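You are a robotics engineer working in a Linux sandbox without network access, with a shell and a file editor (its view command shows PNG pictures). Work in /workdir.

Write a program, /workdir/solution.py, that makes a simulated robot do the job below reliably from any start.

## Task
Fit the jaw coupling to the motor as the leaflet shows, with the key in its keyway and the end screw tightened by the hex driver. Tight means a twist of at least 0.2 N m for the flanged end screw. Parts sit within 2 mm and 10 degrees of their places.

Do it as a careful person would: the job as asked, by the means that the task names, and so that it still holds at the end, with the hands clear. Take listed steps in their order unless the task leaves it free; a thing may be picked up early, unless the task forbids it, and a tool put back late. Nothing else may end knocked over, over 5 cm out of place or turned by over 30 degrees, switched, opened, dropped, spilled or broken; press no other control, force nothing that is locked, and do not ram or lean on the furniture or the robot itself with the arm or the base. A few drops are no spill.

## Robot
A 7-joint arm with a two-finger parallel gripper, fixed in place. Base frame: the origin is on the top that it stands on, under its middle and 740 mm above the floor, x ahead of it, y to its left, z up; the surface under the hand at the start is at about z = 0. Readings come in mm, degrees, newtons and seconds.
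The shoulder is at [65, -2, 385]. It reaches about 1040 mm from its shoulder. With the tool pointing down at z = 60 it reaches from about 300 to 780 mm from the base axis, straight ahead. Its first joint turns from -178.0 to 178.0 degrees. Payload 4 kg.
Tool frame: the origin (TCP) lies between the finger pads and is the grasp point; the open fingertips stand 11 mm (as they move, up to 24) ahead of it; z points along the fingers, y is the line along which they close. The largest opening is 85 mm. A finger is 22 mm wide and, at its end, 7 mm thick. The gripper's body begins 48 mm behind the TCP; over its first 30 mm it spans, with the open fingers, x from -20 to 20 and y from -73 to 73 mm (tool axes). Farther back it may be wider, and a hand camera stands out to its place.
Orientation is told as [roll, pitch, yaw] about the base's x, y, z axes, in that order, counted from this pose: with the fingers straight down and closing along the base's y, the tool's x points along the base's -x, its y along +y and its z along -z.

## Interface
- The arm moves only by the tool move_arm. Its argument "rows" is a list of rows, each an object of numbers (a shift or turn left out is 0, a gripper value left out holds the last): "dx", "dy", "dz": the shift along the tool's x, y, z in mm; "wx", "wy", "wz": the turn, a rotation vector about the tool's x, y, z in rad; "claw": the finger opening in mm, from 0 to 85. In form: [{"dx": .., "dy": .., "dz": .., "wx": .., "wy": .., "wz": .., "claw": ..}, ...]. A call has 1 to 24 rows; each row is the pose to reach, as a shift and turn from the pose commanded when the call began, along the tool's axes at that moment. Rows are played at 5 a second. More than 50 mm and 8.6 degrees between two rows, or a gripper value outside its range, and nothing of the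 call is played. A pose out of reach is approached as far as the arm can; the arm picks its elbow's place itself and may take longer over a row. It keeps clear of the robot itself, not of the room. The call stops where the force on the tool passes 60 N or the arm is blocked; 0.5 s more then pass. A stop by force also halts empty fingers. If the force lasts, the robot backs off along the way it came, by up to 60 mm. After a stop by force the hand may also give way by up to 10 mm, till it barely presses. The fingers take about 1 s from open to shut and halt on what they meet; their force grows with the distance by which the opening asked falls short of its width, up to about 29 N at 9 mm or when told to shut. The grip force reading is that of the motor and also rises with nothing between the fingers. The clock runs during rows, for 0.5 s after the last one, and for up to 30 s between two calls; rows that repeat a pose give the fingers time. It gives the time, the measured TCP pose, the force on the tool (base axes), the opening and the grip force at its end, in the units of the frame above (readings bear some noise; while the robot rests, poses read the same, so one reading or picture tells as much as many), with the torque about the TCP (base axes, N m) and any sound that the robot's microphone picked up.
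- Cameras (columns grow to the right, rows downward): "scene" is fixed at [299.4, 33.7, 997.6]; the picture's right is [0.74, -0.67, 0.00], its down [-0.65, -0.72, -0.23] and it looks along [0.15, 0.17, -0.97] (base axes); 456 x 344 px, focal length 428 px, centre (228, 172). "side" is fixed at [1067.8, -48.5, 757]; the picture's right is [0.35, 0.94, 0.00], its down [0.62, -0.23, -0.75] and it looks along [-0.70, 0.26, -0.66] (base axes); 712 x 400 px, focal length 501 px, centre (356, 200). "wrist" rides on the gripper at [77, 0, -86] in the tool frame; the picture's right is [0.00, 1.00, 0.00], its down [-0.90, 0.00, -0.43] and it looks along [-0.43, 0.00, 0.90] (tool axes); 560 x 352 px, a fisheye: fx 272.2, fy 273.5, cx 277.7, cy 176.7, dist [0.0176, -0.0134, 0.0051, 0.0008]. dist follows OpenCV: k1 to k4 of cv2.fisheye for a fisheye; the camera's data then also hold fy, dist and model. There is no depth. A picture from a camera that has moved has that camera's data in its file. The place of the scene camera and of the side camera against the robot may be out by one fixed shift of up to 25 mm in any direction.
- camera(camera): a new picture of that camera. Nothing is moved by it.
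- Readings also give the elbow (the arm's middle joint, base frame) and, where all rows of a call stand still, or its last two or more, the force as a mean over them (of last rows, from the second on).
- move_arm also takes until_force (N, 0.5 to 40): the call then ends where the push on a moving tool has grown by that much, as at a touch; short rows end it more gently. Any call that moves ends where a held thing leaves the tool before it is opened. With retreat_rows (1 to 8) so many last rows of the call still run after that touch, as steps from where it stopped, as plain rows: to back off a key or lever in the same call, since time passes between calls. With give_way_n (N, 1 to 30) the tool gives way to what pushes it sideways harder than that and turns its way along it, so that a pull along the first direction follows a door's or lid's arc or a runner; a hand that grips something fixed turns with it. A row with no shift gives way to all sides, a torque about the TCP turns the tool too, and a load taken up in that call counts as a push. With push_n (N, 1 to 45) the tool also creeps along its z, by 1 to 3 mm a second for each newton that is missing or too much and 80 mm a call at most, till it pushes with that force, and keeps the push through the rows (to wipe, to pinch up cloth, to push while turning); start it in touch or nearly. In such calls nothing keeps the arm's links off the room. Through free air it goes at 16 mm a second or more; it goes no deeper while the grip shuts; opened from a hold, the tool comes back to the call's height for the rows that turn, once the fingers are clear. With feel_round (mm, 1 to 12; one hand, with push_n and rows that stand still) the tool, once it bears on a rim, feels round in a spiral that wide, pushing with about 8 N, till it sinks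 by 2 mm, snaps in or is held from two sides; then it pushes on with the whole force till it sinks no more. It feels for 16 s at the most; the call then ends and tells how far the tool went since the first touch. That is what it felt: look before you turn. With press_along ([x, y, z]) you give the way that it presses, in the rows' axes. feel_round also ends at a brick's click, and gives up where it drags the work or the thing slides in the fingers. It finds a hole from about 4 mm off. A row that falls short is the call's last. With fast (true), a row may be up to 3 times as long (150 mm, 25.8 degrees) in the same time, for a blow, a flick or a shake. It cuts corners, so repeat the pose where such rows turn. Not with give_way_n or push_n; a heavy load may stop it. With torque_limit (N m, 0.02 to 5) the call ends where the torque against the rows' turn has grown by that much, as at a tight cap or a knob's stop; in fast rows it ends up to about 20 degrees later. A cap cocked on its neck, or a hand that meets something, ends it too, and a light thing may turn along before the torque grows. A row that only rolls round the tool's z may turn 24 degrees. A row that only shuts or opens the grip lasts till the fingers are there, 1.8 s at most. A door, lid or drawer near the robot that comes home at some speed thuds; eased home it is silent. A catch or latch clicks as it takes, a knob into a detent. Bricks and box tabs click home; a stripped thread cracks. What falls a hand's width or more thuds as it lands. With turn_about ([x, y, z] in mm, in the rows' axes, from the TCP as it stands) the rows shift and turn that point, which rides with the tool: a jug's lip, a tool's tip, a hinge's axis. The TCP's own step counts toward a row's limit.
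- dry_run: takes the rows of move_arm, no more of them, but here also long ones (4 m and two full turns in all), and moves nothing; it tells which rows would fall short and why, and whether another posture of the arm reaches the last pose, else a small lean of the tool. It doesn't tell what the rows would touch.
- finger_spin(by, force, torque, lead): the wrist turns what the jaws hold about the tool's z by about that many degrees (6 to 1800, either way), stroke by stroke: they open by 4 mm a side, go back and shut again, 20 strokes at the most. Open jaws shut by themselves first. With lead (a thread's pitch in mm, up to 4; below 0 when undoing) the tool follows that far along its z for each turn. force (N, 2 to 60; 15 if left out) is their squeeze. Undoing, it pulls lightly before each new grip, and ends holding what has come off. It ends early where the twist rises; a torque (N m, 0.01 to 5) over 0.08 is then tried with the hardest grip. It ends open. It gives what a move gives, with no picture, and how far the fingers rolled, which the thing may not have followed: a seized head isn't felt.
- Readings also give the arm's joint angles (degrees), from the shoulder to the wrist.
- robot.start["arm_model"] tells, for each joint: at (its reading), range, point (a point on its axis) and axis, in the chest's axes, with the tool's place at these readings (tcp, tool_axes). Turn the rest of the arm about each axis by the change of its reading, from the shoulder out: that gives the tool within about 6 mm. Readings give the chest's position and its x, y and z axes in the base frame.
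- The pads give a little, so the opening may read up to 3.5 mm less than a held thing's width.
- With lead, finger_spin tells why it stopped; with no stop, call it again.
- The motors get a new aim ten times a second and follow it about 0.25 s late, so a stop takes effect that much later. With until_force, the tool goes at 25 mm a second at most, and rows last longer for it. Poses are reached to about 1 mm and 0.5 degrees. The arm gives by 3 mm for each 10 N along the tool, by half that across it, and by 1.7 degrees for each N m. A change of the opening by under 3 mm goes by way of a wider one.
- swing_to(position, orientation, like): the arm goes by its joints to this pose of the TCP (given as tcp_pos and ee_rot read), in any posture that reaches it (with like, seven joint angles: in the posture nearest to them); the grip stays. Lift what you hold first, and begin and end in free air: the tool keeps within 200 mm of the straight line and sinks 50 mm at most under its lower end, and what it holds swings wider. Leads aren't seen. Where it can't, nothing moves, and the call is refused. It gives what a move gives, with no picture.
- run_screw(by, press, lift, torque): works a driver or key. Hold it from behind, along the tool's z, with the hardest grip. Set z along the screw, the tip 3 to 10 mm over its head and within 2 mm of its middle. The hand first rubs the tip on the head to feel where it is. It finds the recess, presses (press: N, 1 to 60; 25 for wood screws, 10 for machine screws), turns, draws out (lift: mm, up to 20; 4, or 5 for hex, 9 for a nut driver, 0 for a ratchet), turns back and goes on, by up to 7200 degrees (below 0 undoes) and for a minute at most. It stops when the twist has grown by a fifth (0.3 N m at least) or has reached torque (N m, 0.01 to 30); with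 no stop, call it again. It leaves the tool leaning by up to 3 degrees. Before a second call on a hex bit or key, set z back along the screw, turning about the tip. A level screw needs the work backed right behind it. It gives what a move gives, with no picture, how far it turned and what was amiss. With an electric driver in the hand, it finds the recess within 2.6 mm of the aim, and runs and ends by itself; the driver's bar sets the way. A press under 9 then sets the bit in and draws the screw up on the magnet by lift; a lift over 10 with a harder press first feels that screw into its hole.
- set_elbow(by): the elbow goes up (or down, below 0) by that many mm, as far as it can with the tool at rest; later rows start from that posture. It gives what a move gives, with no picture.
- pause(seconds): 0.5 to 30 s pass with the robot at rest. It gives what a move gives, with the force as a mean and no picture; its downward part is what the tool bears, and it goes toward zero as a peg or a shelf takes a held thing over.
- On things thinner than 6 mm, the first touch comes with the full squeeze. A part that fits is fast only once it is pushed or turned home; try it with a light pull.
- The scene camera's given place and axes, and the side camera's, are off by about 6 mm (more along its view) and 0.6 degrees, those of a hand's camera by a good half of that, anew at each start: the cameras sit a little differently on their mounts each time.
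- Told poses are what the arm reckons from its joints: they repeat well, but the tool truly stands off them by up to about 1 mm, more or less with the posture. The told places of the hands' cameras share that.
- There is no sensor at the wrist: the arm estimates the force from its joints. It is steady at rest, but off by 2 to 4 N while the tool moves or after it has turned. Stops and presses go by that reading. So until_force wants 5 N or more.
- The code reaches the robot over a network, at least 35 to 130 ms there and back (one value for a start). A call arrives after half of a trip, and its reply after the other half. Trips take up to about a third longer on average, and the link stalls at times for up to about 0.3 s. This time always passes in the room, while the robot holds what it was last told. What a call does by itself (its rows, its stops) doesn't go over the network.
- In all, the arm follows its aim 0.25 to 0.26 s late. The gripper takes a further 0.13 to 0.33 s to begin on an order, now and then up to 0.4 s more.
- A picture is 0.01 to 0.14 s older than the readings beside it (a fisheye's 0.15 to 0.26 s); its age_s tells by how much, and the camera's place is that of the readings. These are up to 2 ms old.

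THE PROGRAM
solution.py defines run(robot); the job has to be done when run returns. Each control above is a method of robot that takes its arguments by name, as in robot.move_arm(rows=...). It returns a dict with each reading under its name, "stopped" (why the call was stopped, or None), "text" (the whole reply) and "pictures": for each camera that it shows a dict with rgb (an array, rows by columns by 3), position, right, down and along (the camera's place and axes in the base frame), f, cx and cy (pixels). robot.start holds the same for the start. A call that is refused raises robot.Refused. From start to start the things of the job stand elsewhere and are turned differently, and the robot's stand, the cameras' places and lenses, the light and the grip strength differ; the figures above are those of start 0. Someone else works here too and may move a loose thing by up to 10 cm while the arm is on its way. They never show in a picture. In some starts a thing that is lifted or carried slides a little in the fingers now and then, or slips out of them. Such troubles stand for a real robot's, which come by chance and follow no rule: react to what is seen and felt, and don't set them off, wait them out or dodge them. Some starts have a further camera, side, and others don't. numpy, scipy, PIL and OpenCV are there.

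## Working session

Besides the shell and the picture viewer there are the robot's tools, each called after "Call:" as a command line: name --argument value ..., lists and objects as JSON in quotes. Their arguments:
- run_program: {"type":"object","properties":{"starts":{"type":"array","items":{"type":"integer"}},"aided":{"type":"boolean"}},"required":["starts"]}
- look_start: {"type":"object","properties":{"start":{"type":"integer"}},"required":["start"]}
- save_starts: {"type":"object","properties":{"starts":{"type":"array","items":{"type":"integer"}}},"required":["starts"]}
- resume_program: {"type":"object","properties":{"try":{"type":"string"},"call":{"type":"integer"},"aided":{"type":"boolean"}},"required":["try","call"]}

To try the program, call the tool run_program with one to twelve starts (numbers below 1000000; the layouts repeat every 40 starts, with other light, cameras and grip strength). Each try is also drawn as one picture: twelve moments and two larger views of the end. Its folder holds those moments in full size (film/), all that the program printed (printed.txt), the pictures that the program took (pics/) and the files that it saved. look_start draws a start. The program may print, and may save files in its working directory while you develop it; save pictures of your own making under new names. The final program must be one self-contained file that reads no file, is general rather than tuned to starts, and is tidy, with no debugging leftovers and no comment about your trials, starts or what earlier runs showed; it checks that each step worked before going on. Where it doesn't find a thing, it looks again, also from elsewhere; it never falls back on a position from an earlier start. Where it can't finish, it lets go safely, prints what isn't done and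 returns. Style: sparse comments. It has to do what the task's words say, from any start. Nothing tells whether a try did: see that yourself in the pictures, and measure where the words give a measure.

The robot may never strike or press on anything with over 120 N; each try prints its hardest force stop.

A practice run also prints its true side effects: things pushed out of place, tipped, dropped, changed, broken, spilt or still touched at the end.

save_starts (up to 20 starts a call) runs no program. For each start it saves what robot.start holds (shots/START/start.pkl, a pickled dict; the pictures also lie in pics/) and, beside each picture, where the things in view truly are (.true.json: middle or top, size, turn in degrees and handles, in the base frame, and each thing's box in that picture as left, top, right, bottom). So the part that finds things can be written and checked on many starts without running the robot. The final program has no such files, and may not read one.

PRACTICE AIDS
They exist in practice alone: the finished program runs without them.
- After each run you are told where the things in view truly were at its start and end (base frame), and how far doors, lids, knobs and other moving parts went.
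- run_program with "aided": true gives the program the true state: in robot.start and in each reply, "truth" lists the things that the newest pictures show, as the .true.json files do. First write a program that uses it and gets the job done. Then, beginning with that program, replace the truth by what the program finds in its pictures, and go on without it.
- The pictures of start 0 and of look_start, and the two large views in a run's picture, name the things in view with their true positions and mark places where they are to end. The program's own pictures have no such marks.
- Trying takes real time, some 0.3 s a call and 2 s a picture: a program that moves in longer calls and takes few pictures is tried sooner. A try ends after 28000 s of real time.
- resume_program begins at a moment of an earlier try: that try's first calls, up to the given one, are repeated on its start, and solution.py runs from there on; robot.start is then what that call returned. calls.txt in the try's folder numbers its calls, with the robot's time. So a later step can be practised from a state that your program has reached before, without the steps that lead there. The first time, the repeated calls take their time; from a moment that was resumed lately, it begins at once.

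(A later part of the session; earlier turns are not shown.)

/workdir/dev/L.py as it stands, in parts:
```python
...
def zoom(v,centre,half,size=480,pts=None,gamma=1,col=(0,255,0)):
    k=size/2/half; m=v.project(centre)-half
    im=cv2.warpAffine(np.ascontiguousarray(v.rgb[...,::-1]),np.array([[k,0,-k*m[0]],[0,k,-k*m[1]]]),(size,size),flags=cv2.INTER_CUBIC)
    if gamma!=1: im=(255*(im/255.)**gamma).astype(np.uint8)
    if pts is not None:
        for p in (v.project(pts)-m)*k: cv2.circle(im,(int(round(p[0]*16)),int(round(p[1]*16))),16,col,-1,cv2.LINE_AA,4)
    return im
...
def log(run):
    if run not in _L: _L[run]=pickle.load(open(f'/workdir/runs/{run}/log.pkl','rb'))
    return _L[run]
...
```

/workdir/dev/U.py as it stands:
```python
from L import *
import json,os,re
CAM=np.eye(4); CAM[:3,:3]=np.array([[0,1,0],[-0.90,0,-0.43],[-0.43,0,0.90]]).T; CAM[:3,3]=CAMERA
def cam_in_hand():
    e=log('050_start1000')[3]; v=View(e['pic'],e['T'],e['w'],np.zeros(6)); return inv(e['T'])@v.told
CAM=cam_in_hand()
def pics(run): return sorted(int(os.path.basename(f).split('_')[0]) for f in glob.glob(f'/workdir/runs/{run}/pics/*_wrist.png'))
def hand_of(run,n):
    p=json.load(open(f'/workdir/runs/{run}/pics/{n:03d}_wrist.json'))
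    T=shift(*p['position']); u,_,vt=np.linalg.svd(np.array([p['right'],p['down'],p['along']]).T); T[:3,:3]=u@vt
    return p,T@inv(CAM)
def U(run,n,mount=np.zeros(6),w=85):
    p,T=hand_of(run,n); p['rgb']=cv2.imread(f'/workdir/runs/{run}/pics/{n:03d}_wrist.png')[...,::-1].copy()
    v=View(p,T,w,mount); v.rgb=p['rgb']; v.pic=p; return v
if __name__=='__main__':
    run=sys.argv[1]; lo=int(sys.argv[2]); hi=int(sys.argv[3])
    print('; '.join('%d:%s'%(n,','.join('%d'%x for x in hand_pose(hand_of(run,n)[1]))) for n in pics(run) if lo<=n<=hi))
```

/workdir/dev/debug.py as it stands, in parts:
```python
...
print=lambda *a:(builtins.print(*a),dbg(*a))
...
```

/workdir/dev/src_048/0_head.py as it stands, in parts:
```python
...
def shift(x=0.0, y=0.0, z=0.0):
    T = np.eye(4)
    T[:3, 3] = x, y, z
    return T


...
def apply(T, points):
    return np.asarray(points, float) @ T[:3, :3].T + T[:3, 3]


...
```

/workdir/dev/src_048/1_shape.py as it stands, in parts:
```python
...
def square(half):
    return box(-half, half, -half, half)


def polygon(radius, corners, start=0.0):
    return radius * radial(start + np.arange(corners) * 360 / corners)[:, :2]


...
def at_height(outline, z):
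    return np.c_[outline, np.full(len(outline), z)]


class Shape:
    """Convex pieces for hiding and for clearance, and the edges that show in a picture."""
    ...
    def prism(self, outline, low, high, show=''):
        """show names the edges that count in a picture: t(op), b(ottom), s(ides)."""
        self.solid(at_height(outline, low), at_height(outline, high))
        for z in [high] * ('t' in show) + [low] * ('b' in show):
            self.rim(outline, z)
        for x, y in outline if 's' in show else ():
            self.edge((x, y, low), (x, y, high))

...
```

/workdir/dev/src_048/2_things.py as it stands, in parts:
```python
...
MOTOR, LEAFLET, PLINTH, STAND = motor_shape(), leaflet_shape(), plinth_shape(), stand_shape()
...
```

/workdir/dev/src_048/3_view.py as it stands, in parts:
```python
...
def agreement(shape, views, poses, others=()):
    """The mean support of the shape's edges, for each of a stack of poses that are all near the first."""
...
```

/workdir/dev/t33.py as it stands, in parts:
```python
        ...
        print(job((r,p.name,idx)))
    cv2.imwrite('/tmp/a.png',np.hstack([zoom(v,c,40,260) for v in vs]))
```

```bash
cd /workdir/dev; python3 U.py 049_start1000 130 1000 | fold -w 220
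```

```text
138:554,222,239,73,12; 142:538,215,239,-201,12; 147:545,198,239,-111,12; 151:560,204,238,-26,12; 157:610,122,161,-217,14; 161:610,121,101,-218,14; 165:610,121,41,-217,14; 176:611,112,158,-247,12; 180:619,127,188,-167,12;
 185:604,137,159,-87,12; 189:610,120,161,-227,13; 193:610,119,101,-225,14; 197:611,119,41,-226,13; 208:647,50,77,-179,13; 219:641,51,162,-180,0; 222:641,50,101,-179,0; 230:642,50,42,-179,0; 238:641,49,81,-179,0; 247:556,
191,218,-237,11; 251:562,207,218,-157,12; 255:547,214,219,-77,12; 260:355,-19,308,-183,-12; 264:493,32,309,-176,-12; 268:631,87,309,-171,-12; 272:770,143,309,-168,-12; 276:652,416,308,-145,-12; 281:516,354,308,-142,-13; 
285:381,293,309,-137,-12; 289:249,228,309,-129,-12; 293:553,223,239,73,12; 298:538,215,239,-201,11; 302:544,198,238,-111,11; 306:561,205,240,-26,12; 312:553,223,238,73,11; 316:538,214,239,-202,11; 321:544,199,239,-111,12
; 325:560,204,238,-26,12; 330:593,146,167,-207,32; 335:591,138,158,-243,11; 339:596,153,218,-164,11; 343:584,162,188,-84,12; 347:356,-19,309,-183,-12; 351:492,32,308,-175,-12; 356:631,87,309,-171,-13; 360:770,144,309,-16
8,-12; 364:651,415,308,-144,-12; 368:516,355,308,-142,-12; 372:381,291,309,-137,-13; 376:248,228,309,-129,-12; 381:553,223,239,73,12; 385:538,215,239,-201,12; 389:545,199,239,-111,12; 393:560,205,239,-26,12; 400:592,144,
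158,-243,11; 404:598,159,218,-163,11; 408:585,168,218,-83,12; 412:356,-20,309,-183,-12; 417:493,32,309,-175,-12; 421:632,87,309,-171,-12; 425:770,144,309,-168,-12; 429:652,415,308,-144,-12; 433:516,355,308,-142,-12; 437:
381,293,309,-137,-12; 441:248,228,309,-129,-12; 446:553,223,239,73,12; 450:538,215,239,-201,12; 454:545,199,239,-111,12; 458:560,205,239,-26,12; 464:553,222,239,73,11; 468:538,216,239,-201,12; 472:545,198,239,-111,12; 47
6:560,205,239,-26,12; 482:579,136,155,70,45; 485:577,132,94,69,45; 490:577,133,35,69,44; 501:591,143,158,-243,11; 505:597,157,218,-163,12; 509:583,167,218,-83,12; 514:355,-18,309,-183,-12; 518:493,31,309,-176,-13; 522:63
1,87,308,-171,-12; 526:769,144,309,-168,-12; 530:652,416,308,-144,-12; 534:516,354,308,-142,-13; 538:381,293,309,-137,-12; 542:248,228,309,-129,-12; 546:554,222,240,73,11; 551:538,216,239,-201,11; 555:545,199,238,-111,12
; 559:561,204,239,-26,12; 566:592,144,158,-243,11; 570:598,159,218,-163,12; 574:585,168,219,-83,12; 578:355,-19,308,-183,-12; 582:492,32,308,-176,-12; 586:631,86,310,-171,-12; 590:769,143,309,-168,-12; 594:653,417,310,-1
45,-13; 598:516,355,309,-142,-12; 603:381,292,308,-137,-12; 607:249,228,307,-129,-12; 611:553,223,240,73,12; 615:538,215,239,-201,12; 619:545,198,239,-111,12; 623:560,205,239,-26,12; 629:554,223,239,72,12; 633:538,215,23
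9,-201,11; 637:545,199,239,-111,12; 641:560,204,239,-26,12; 645:573,129,151,-120,-30; 649:571,129,91,-121,-29; 655:573,129,31,-118,-29; 666:593,144,159,-243,12; 670:598,160,218,-163,12; 674:584,169,218,-83,12; 678:355,-1
9,309,-183,-13; 682:493,31,308,-175,-12; 687:631,86,309,-171,-12; 691:770,143,309,-168,-12; 695:651,416,308,-144,-12; 699:516,354,308,-142,-12; 703:381,292,308,-137,-13; 707:249,228,310,-129,-12; 711:553,222,238,73,12; 7
15:538,216,239,-201,12; 719:545,198,239,-111,12; 723:560,204,239,-26,12; 730:592,144,158,-243,11; 734:599,159,218,-163,12; 738:584,167,218,-83,12; 742:355,-18,309,-183,-12; 746:493,32,309,-175,-12; 750:631,87,309,-171,-1
3; 754:769,143,309,-168,-12; 758:652,416,310,-144,-12; 762:516,355,309,-142,-12; 766:381,292,308,-137,-12; 770:249,228,309,-129,-12; 775:553,222,239,73,11; 779:538,215,239,-201,12; 783:545,199,239,-111,11; 787:560,204,23
9,-26,12; 792:553,222,238,73,12; 796:538,215,239,-201,12; 800:544,199,239,-111,12; 805:561,204,239,-26,12; 809:575,136,159,-116,-54; 812:577,133,98,-112,-54; 816:578,131,38,-111,-54; 825:592,144,159,-243,12; 829:598,159,
218,-163,12; 833:585,168,218,-83,12; 837:356,-20,308,-183,-13; 841:493,31,308,-176,-12; 845:632,88,310,-171,-12; 850:770,143,309,-168,-12; 854:652,417,309,-145,-12; 858:517,354,309,-141,-12; 862:380,292,308,-137,-13; 866
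:249,229,309,-130,-12; 870:552,224,239,73,12; 874:538,214,239,-201,12; 878:544,199,239,-111,12; 882:560,204,239,-26,12; 888:577,135,152,70,44; 891:579,135,91,71,45; 898:580,134,32,74,45; 913:590,145,157,-243,12; 917:596,
162,219,-163,11; 921:582,170,218,-83,12; 925:601,120,147,-118,-44; 928:601,120,86,-119,-45; 936:601,121,27,-121,-45; 950:611,119,158,-246,12; 954:619,135,188,-166,12; 958:606,143,158,-86,11; 963:596,114,146,-269,15; 966:
596,113,86,89,15; 970:596,114,27,-269,14; 982:601,104,159,-247,11; 987:608,119,158,-168,12; 991:595,128,158,-87,12; 996:608,111,146,-250,0; 999:608,112,85,-248,0
```

```bash
cd /workdir/dev; cat mont.py; python3 - <<'E'
from U import *
r='049_start1196'
P=np.array([544,211,19.])
ims=[]
for n in (366,374,378,384,387,394,409,413,473,478,483,592):
    v=U(r,n); im=zoom(v,P,60,300,gamma=0.7); cv2.putText(im,str(n),(4,16),0,0.6,(0,255,255),2); ims.append(im)
cv2.imwrite('/tmp/a.png',np.vstack([np.hstack(ims[i:i+4]) for i in (0,4,8)]))
E
```

```text
import sys, cv2, numpy as np
def mont(files,out,cols,w=None,labels=None):
    ims=[cv2.imread(f) if isinstance(f,str) else f for f in files]
    if w: ims=[cv2.resize(i,(w,int(i.shape[0]*w/i.shape[1])),interpolation=cv2.INTER_AREA if w<i.shape[1] else cv2.INTER_CUBIC) for i in ims]
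    H=max(i.shape[0] for i in ims);W=max(i.shape[1] for i in ims)
    rows=(len(ims)+cols-1)//cols
    M=np.zeros((rows*H,cols*W,3),np.uint8)
    for k,i in enumerate(ims):
        r,c=divmod(k,cols);M[r*H:r*H+i.shape[0],c*W:c*W+i.shape[1]]=i
        if labels: cv2.putText(M,str(labels[k]),(c*W+4,r*H+16),0,0.55,(0,255,255),2)
    cv2.imwrite(out,M)
```

View /tmp/a.png

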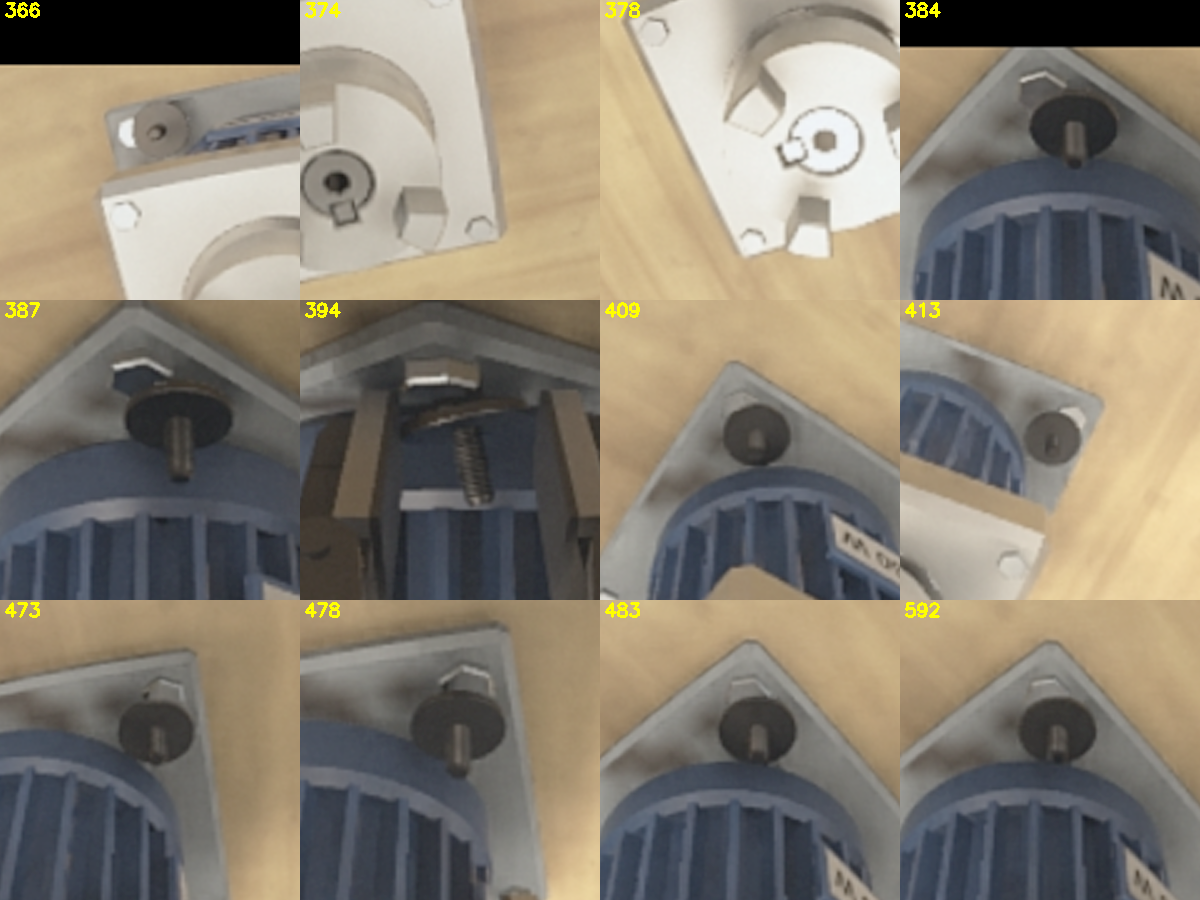

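```bash
cd /workdir/dev; python3 - <<'E'
from U import *
r='049_start1000'
ims=[]
for n,P in [(238,None),(330,0),(335,0),(485,0),(490,0),(649,0),(655,0),(816,0),(898,0),(921,1),(936,1),(954,1),(970,1),(987,1),(996,1),(999,1)]:
    v=U(r,n); P=apply(v.hand,[0,0,25]) if P is None else np.array([578,138,5.]) if P==0 else np.array([598,122,3.])
    im=zoom(v,P,65,300,gamma=0.8); cv2.putText(im,str(n),(4,16),0,0.6,(0,255,255),2); ims.append(im)
cv2.imwrite('/tmp/a.png',np.vstack([np.hstack(ims[i:i+4]) for i in (0,4,8,12)]))
E
tail -14 ../runs/049_start1000/calls.txt | tr '\n' ';'; sed -n '/^def rummage/,/^def [a-z_]*(.*$/p' src/4_find.py | head -70
```

```text
959 1253.9 s camera;960 1255.5 s move_arm;961 1256.5 s pause;962 1256.5 s camera;963 1257.5 s move_arm;964 1260.3 s move_arm;965 1261.3 s pause;966 1261.4 s camera;967 1262.2 s move_arm;968 1263.0 s move_arm;969 1263.7 s move_arm;970 1264.5 s move_arm;971 1267.2 s move_arm;972 1268.7 s move_arm;def rummage(part, views, before, motor, former, others):
    """The pose of a part that has come to rest anyhow on or against the motor since the views before, or None."""
    news = [v.novelty(old, apply(motor, MOTOR.edges[:, :3])) for v, old in zip(views, before)]

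    def worth(T):
        seen = [(v, new, e) for v, new in zip(views, news) if len(e := v.edges_of(part.shape, T, others))]
        return sum((v.support(e, T) * View.sample(new, v.trace(e, T)[0]) - 0.33).sum() for v, new, e in seen) / len(views)

    def buried(T):
        core = apply(T, 0.7 * part.shape.points + 0.3 * part.shape.middle)
        return (np.min([shape.distance(apply(inv(place), core)) for shape, place in others], axis=0) < -1).mean() > 0.6

    votes = [T for spot in changed_spots(part.shape, views, news, motor, former) for T in vote(part, views, news, spot)]
    poses = [T for T in (settle(part, views, T, others) for T in votes) if not buried(T)]
    poses += [settle(part, views, motor @ upright(0, *part.seat), others)] if part.seat else []
    if not poses:
        return None
    T = max(poses, key=worth)
    if part is MOTOR_HUB:
        T = max((T @ turn(Z, spin) for spin in (0, 120, 240)), key=worth)
    return right_way_up(part, T) if worth(T) > 0.04 * len(part.shape.edges) else None
```

View /tmp/a.png

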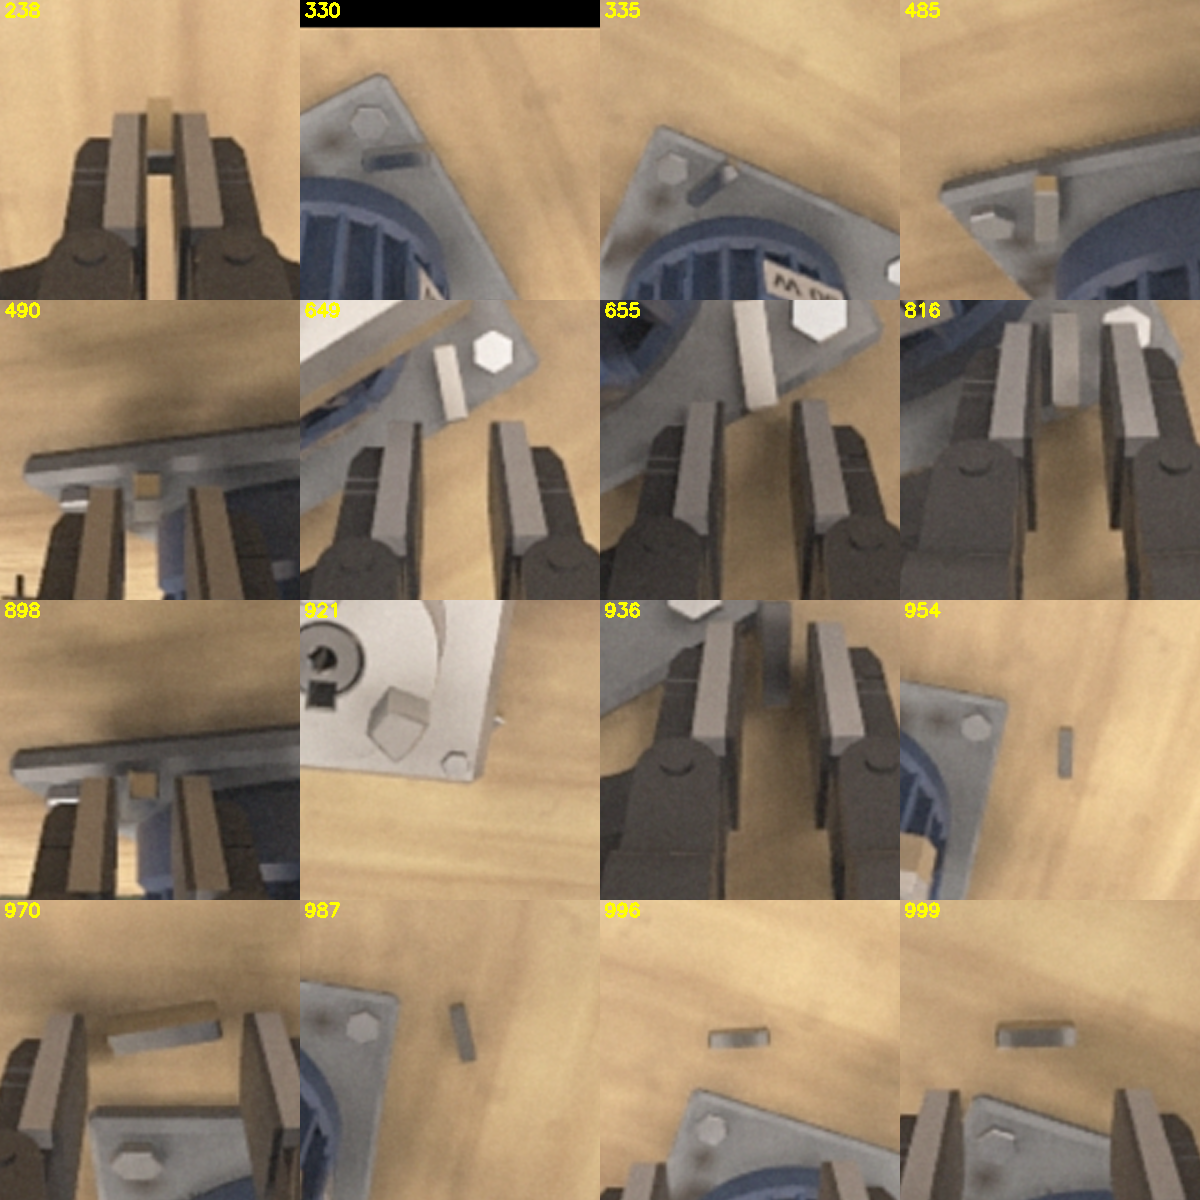

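```bash
cd /workdir/dev; cat x_drop.py; sed -n '/^class Shape/,/^def hand_shape/p' src/1_shape.py | grep -v '^$' | head -100; python3 - <<'E'
from U import *
Lg=log('050_start1000'); M=Lg[-1]['where']['MOTOR']; mount=Lg[-1]['mount']; r='049_start1000'
ims=[]
for n in (485,490,649,655):
    v=U(r,n,mount); c=np.array([53,-53]); pts=np.vstack([at_height(polygon(7.5,24)+c,z) for z in (6,11)])
    ims.append(zoom(v,apply(M,[50,-55,8]),40,300,apply(M,pts),gamma=0.8))
cv2.imwrite('/tmp/a.png',np.hstack(ims))
E
```

```text
def _run(robot):
    import zlib
    job=Job(robot); rng=np.random.default_rng(zlib.crc32(np.asarray(robot.start['pictures']['wrist']['rgb']).tobytes()))
    job.insist(job.survey)
    for part in (MOTOR_HUB,SHAFT_KEY,END_SCREW,COUPLING_SPIDER,PUMP_HUB):
        left=[DROPS.get(part.name,0)]
        def insert(part):
            if left[0]<=0: return Job.insert(job,part)
            left[0]-=1; spin=job.best_seat(part,job.hold)[1]
            h=rng.choice([4,30,30,45]); off=rng.normal(size=2)*{4:0.7,30:rng.choice([1.5,8]),45:14}[h]
            job.travel(pose_for(job.where[MOTOR]@upright(off[0],off[1]+part.seat[0],part.entry+h,spin),job.hold))
            dbg('DROP',part.name,h,off); job.arm.claw(min(job.arm.width+14,85)); job.arm.rest(); job.held=None; job.lose(part,job.arm.T@job.hold)
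            raise Trouble('dropped')
        job.insert=insert
        if job.insist(partial(job.mount,part)): dbg('GAVE UP',part.name); return

DROPS={'motor hub':1,'key':1,'end screw':1,'spider':1,'pump hub':1}
class Shape:
    """Convex pieces for hiding and for clearance, and the edges that show in a picture."""
    def __init__(self, spacing):
        self.spacing, self.skin = spacing, 0.3
        self.hulls, self.pieces, self.rounds = [], [], []
        self.points, self.edges = np.zeros((0, 3)), np.zeros((0, 6))
    def _along(self, a, b):
        a, b = np.array(a, float), np.array(b, float)
        n = int(norm(b - a) / self.spacing) + 1
        return np.c_[a + (b - a) * (np.arange(n)[:, None] + 1) / (n + 1), np.tile((b - a) / norm(b - a), (n, 1))]
    def edge(self, *corners):
        self.edges = np.vstack([self.edges] + [self._along(a, b) for a, b in zip(corners, corners[1:])])
    def rim(self, outline, z):
        self.edge(*at_height(np.vstack([outline, outline[:1]]), z))
    def circle(self, radius, z, start=0, end=360):
        n = int(np.radians(end - start) * max(radius / self.spacing, 1.6)) + 1
        angles = start + (end - start) * (np.arange(n) + 0.5) / n
        self.edges = np.vstack([self.edges, np.c_[radius * radial(angles) + z * Z, radial(angles + 90)]])
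    def solid(self, bottom, top):
        corners = np.vstack([bottom, top])
        self.hulls.append(np.unique(ConvexHull(corners).equations.round(4), axis=0))
        pairs = [*zip(bottom, top), *zip(corners, np.vstack([np.roll(bottom, 1, 0), np.roll(top, 1, 0)]))]
        self.pieces.append(np.vstack([corners] + [self._along(a, b)[:, :3] for a, b in pairs]))
        self.points = np.vstack(self.pieces)
    def prism(self, outline, low, high, show=''):
        """show names the edges that count in a picture: t(op), b(ottom), s(ides)."""
        self.solid(at_height(outline, low), at_height(outline, high))
        for z in [high] * ('t' in show) + [low] * ('b' in show):
            self.rim(outline, z)
        for x, y in outline if 's' in show else ():
            self.edge((x, y, low), (x, y, high))
    def disc(self, radius, low, high, show=''):
        self.prism(polygon(radius, 16), low, high)
        for z in [high] * ('t' in show) + [low] * ('b' in show):
            self.circle(radius, z)
        if 's' in show:
            self.rounds.append((radius, low, high))
    def taper(self, radius, z, end_radius, end):
        self.solid(at_height(polygon(radius, 16), z), at_height(polygon(end_radius, 16), end))
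        self.circle(end_radius, end)
    @property
    def middle(self):
        return Z * self.points[:, 2].max() / 2
    def distance(self, points):
        return np.min([(points @ h[:, :3].T + h[:, 3]).max(1) for h in self.hulls], axis=0)
    def hides(self, points, eye):
        hidden = np.zeros(len(points), bool)
        for h in self.hulls:
            here = points @ h[:, :3].T + h[:, 3] + self.skin
            slope = h[:, :3] @ eye + h[:, 3] + self.skin - here + 1e-9
            crossing = -here / slope
            hidden |= np.where(slope < 0, crossing, 0).max(1).clip(0) < np.where(slope > 0, crossing, 1).min(1).clip(None, 1)
        return hidden
    def seen_from(self, eye):
        edges = [self.edges]
        for radius, low, high in self.rounds:
            if norm(eye[:2]) > radius + 1:
                half = np.degrees(np.arccos(radius / norm(eye[:2])))
                for foot in radius * radial(heading(eye) + np.array([-half, half])):
                    edges.append(self._along(foot + low * Z, foot + high * Z))
        edges = np.vstack(edges)
        return edges[~self.hides(edges[:, :3], eye)]
def clearance(shape, T, others):
    """The least distance, up to 30, between the shape at T and the others."""
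    points, gap = apply(T, shape.points), 30.0
    for other, place in others:
        local = apply(inv(place), points)
        local = local[((local > other.points.min(0) - 45) & (local < other.points.max(0) + 45)).all(1)]
        if len(local):
            gap = min(gap, other.distance(local).min(), shape.distance(apply(inv(T) @ place, other.points)).min())
    return gap
@lru_cache(maxsize=None)
def hand_shape(width):
```

View /tmp/a.png

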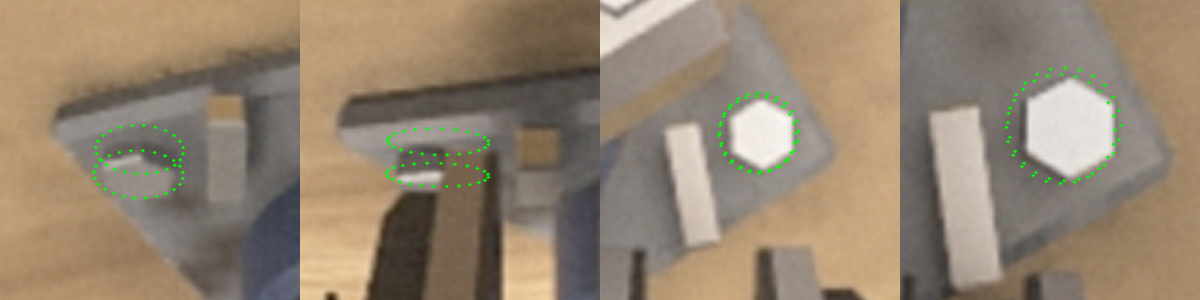

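```bash
cd /workdir/runs; grep -h "<examine_motor" 0*/dbg.txt | grep -o "true .*" | sed 's/array//;s/ //g' | sort -u | tr '\n' ' ' | fold -w 200; cd ../dev; echo; sed -n '/^def hand_shape/,$p' src/1_shape.py; sed -n '/^def refine/,/^def locate/p;/^def settle/,/^def rummage/p' src/4_find.py | grep -v '^$'; python3 - <<'E'
from U import *
Lg=log('050_start1000'); M=Lg[-1]['where']['MOTOR']; mount=Lg[-1]['mount']; r='049_start1000'
vs=[U(r,n,mount) for n in (330,335,482,485,490,645,649,655,809,812,816,888,891,898)]
for z in (5,6,7,8,9):
    out=[]
    for half in (64.5,65,65.5,66):
        s=Shape(2); s.prism(square(half),0,z,'t'); out.append(agreement(s,vs,M[None],[(MOTOR,M@shift(z=-3))])[0])
    print(z,np.round(out,2))
E
```

```text
true[(([-0.,-11.,152.]),10)] true[(([-0.,-16.,147.]),90)] true[(([-0.,0.,139.]),0)] true[(([-0.,0.,152.]),0)] true[(([-0.,0.,165.]),0)] true[(([-1.,0.,139.]),0)] true[(([-1.,6.,150.]),48)] true[(([-14
1.,-96.,28.]),90)] true[(([-16.,-1.,156.]),0)] true[(([-195.,201.,27.]),90)] true[(([-197.,-147.,27.]),112)] true[(([-2.,0.,151.]),57)] true[(([-2.,1.,148.]),5)] true[(([-230.,190.,3.]),90)] true[(([-
3.,-5.,154.]),18)] true[(([-45.,-24.,142.]),90)] true[(([-47.,-52.,11.]),90)] true[(([0.,1.,139.]),0)] true[(([1.,-1.,147.]),0)] true[(([12.,0.,156.]),0)] true[(([170.,91.,28.]),90)] true[(([18.,36.,1
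23.]),55)] true[(([19.,14.,155.]),0)] true[(([247.,144.,28.]),90)] true[(([345.,137.,20.]),180)] true[(([38.,-0.,142.]),61)] true[(([38.,51.,16.]),56)] true[(([381.,181.,20.]),0)] true[(([4.,-3.,155.]
),0)] true[(([434.,-314.,28.]),90)] true[(([5.,-1.,147.]),87)] 
def hand_shape(width):
    s = Shape(9)
    pad, tip = width / 2, fingertip(width)
    for side in (1, -1):
        def slab(half, *outline):
            s.solid(*([(x, side * y, z) for y, z in outline] for x in (-half, half)))

        slab(11, (pad, tip), (pad + 7, tip), (pad + 7, tip - 38), (pad, tip - 38))
        slab(11, (pad + 7, tip - 6), (pad + 13, tip - 9), (pad + 14, tip - 38), (pad + 7, tip - 38))
        slab(20, (pad + 1, tip - 38), (pad + 27, tip - 36), (max(pad + 31, 60), tip - 55), (73 - (85 - width) * 0.1, -62),
             (73 - (85 - width) * 0.1, -100), (6, -100), (6, -72))
    s.disc(45, -140, -75)
    s.disc(48, -350, -135)
    s.prism(box(40, 108, -17, 17), -125, -76)
    s.prism(box(35, 80, -47, 47), -190, -140)
    return s

def refine(part, views, T, others):
    in_stand = part is HEX_DRIVER and tilt_of(T) < 20
    spread = [2, 2, 8 if part.period or 20 < tilt_of(T) < 160 else 0.01, 0.01 if in_stand else 0.6]
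    return slid(T, *fit(part.shape, views, lambda x, v: slid(T, *x), spread, others=others))
def matches(part, views, xy, tilt, others):
    """How well the part, resting at that tilt near xy, agrees with the views, and its pose."""
    rest = grounded(part.shape, turn(Y, tilt))
    if part is HEX_DRIVER:
        rest = shift(-35 * (tilt > 0), 0, 4 * (tilt == 0)) @ rest
    yaws = np.arange(0, (part.period or 1) if tilt % 180 == 0 else 180 if part in REVERSIBLE else 360, 10)
    T = max((scan(part.shape, views, upright(*xy, 0, a) @ rest, 7.5, 1.5, others=others) for a in yaws), key=lambda r: r[0])[1]
    if tilt == 90 and part in (MOTOR_HUB, PUMP_HUB):
        T = max((T @ turn(Z, spin) for spin in range(0, 120, 5)), key=lambda S: agreement(part.shape, views, S[None], others)[0])
    T = refine(part, views, T, others)
    return agreement(part.shape, views, T[None], others)[0], T
def locate(part, views, centre, half, others, known=None):
def settle(part, views, T, others):
    """T fitted to the views, free to move and turn in every way."""
    def place(x, v):
        return T @ shift(*part.shape.middle) @ nudge(x) @ shift(*-part.shape.middle)
    return place(fit(part.shape, views, place, [2, 2, 2, 6, 6, 6 if part.period else 0.01], (4, 3, 2, 1.5, 1.2), others), None)
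def rummage(part, views, before, motor, former, others):
5 [0.61 0.63 0.63 0.61]
6 [0.66 0.7  0.7  0.69]
7 [0.61 0.68 0.69 0.67]
8 [0.53 0.55 0.55 0.52]
9 [0.55 0.52 0.47 0.42]
```

```bash
cd /workdir/dev; sed -n '/^def locate/,/^def [a-z_]*(.*$/p;/^def changed_spots/,/^def settle/p;/^def grounded/,/^$/p;/^def slid/,/^$/p;/^def right_way_up/,/^$/p' src/4_find.py src/3_view.py | grep -v '^$'
```

```text
def grounded(shape, T):
    """T moved so that the shape rests on the bench with its middle over the origin."""
    return shift(*-apply(T, shape.middle)[:2], -apply(T, shape.points)[:, 2].min()) @ T
def right_way_up(part, T):
    return reversed_pose(part.shape, T) if part in REVERSIBLE and tilt_of(T) > 135 else T
def locate(part, views, centre, half, others, known=None):
    """The part's pose within that distance of the centre, or None. known is its tilt, if it is expected at the centre itself."""
    masks = [other for other in others if part is not HEX_DRIVER or other[0] in (LEAFLET, SPIDER)]
    plan, best = Plan(views, centre, half, 2.5, masks), (0.17, None)
    look = part.look(plan)
    spots, rests = plan.peaks(look, 20, 0.3, 3), list(zip((0, *part.fallen), (1, 0.95, 0.85, 0.8)))
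    if known is not None:
        spots.insert(0, (max(look[norm(plan.xy - centre[:2], axis=-1) < 5].max(), 0.33), centre[:2]))
        rests = [(min((0, *part.fallen), key=lambda tilt: abs(tilt - known)), 1)]
    for likeness, xy in spots:
        near = sorted(views, key=lambda v: norm(v.eye[:2] - xy) - 1000 * v.shows(v.project([[*xy, 10]]))[0])[:5]
        for tilt, odds in rests:
            if likeness * odds > best[0]:
                value, T = matches(part, near, xy, tilt, others)
                best = max(best, (likeness * odds * value, T), key=lambda r: r[0])
    return best[1]
def like(part, T, old, period):
def changed_spots(shape, views, news, motor, former):
    """Where about the motor the views agree that something of the shape's size has changed, other than at its former place."""
    grid = block(apply(motor, 108 * Z), 3, 42, 42, 35)
    local = apply(inv(motor), grid)
    facing = [(local[..., :2] @ apply(inv(motor), v.eye)[:2] > 0) | (local[..., 2] > 60) for v in views]
    shown = np.sort([View.sample(new, v.project(grid)) * ok for v, new, ok in zip(views, news, facing)], axis=0)
    shown = np.where(np.sum(facing, axis=0) > 2, shown[-3:].prod(0), 0.6 * shown[-2:].prod(0))
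    shown[MOTOR.distance(local.reshape(-1, 3)).reshape(shown.shape) < -1] = 0
    size = np.ptp(shape.points, axis=0).prod() ** (1 / 3)
    score = uniform_filter(shown, round(size / 3), mode='constant') * (norm(grid - former, axis=-1) > 20 + size)
    for _ in range(5):
        if score.max() > 0.15:
            spot = grid[np.unravel_index(score.argmax(), score.shape)]
            score[norm(grid - spot, axis=-1) < 15 + size / 2] = 0
            yield spot
def vote(part, views, news, spot):
    """The poses near the spot, at any tilt, in which the part's edges meet the most new edges of the views."""
    shape, step, slack = part.shape, 1.5, 10
    reach = int(norm(shape.points - shape.middle, axis=1).max() / step) + 2
    grid = block(spot, step, *[reach + slack] * 3)
    ways = np.array([(turn(Z, yaw) @ turn(Y, tilt))[:3, 2] for tilt, yaw in directions(22, 90)])
    evidence = np.zeros((len(ways), *grid.shape[:3]), np.float32)
    for v, new in zip(views, news):
        uv = v.project(grid)
        for volume, normal in zip(evidence, v.trace(np.c_[0 * ways, ways], shift(*spot))[1]):
            volume += View.sample(cv2.dilate(v.clarity(v.tensor, np.float32(normal)) * new, np.ones((3, 3))), uv) / len(views)
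    found, n = [], 2 * slack + 1
    for tilt, spin in product(range(0, 181, 10), range(0, min(part.period, 120) or 1, 10)):
        lean = turn(Y, tilt) @ turn(Z, spin) @ shift(*-shape.middle)
        edges = shape.seen_from(apply(inv(lean), 200 * Z))
        some = edges[::len(edges) // 70 + 1]
        for T in (turn(Z, yaw) @ lean for t, yaw in directions(10, 90 if part in REVERSIBLE else 180) if t == tilt):
            cells = (apply(T, some[:, :3]) / step).round().astype(int) + reach
            kinds = abs(some[:, 3:] @ T[:3, :3].T @ ways.T).argmax(1)
            total = sum(evidence[k, x:x + n, y:y + n, z:z + n] for k, (x, y, z) in zip(kinds, cells))
            offset = step * (np.array(np.unravel_index(total.argmax(), total.shape)) - slack)
            found.append(((total.max() / len(some) - 0.25) * len(edges), shift(*spot + offset) @ T))
    return [T for _, T in sorted(found, key=lambda f: -f[0])[:12]]
def settle(part, views, T, others):
def slid(T, x, y, yaw=0.0, z=0.0):
    """T moved along the bench and turned about its own upright."""
    return upright(*(T[:3, 3] + [x, y, z]), yaw) @ shift(*-T[:3, 3]) @ T
```

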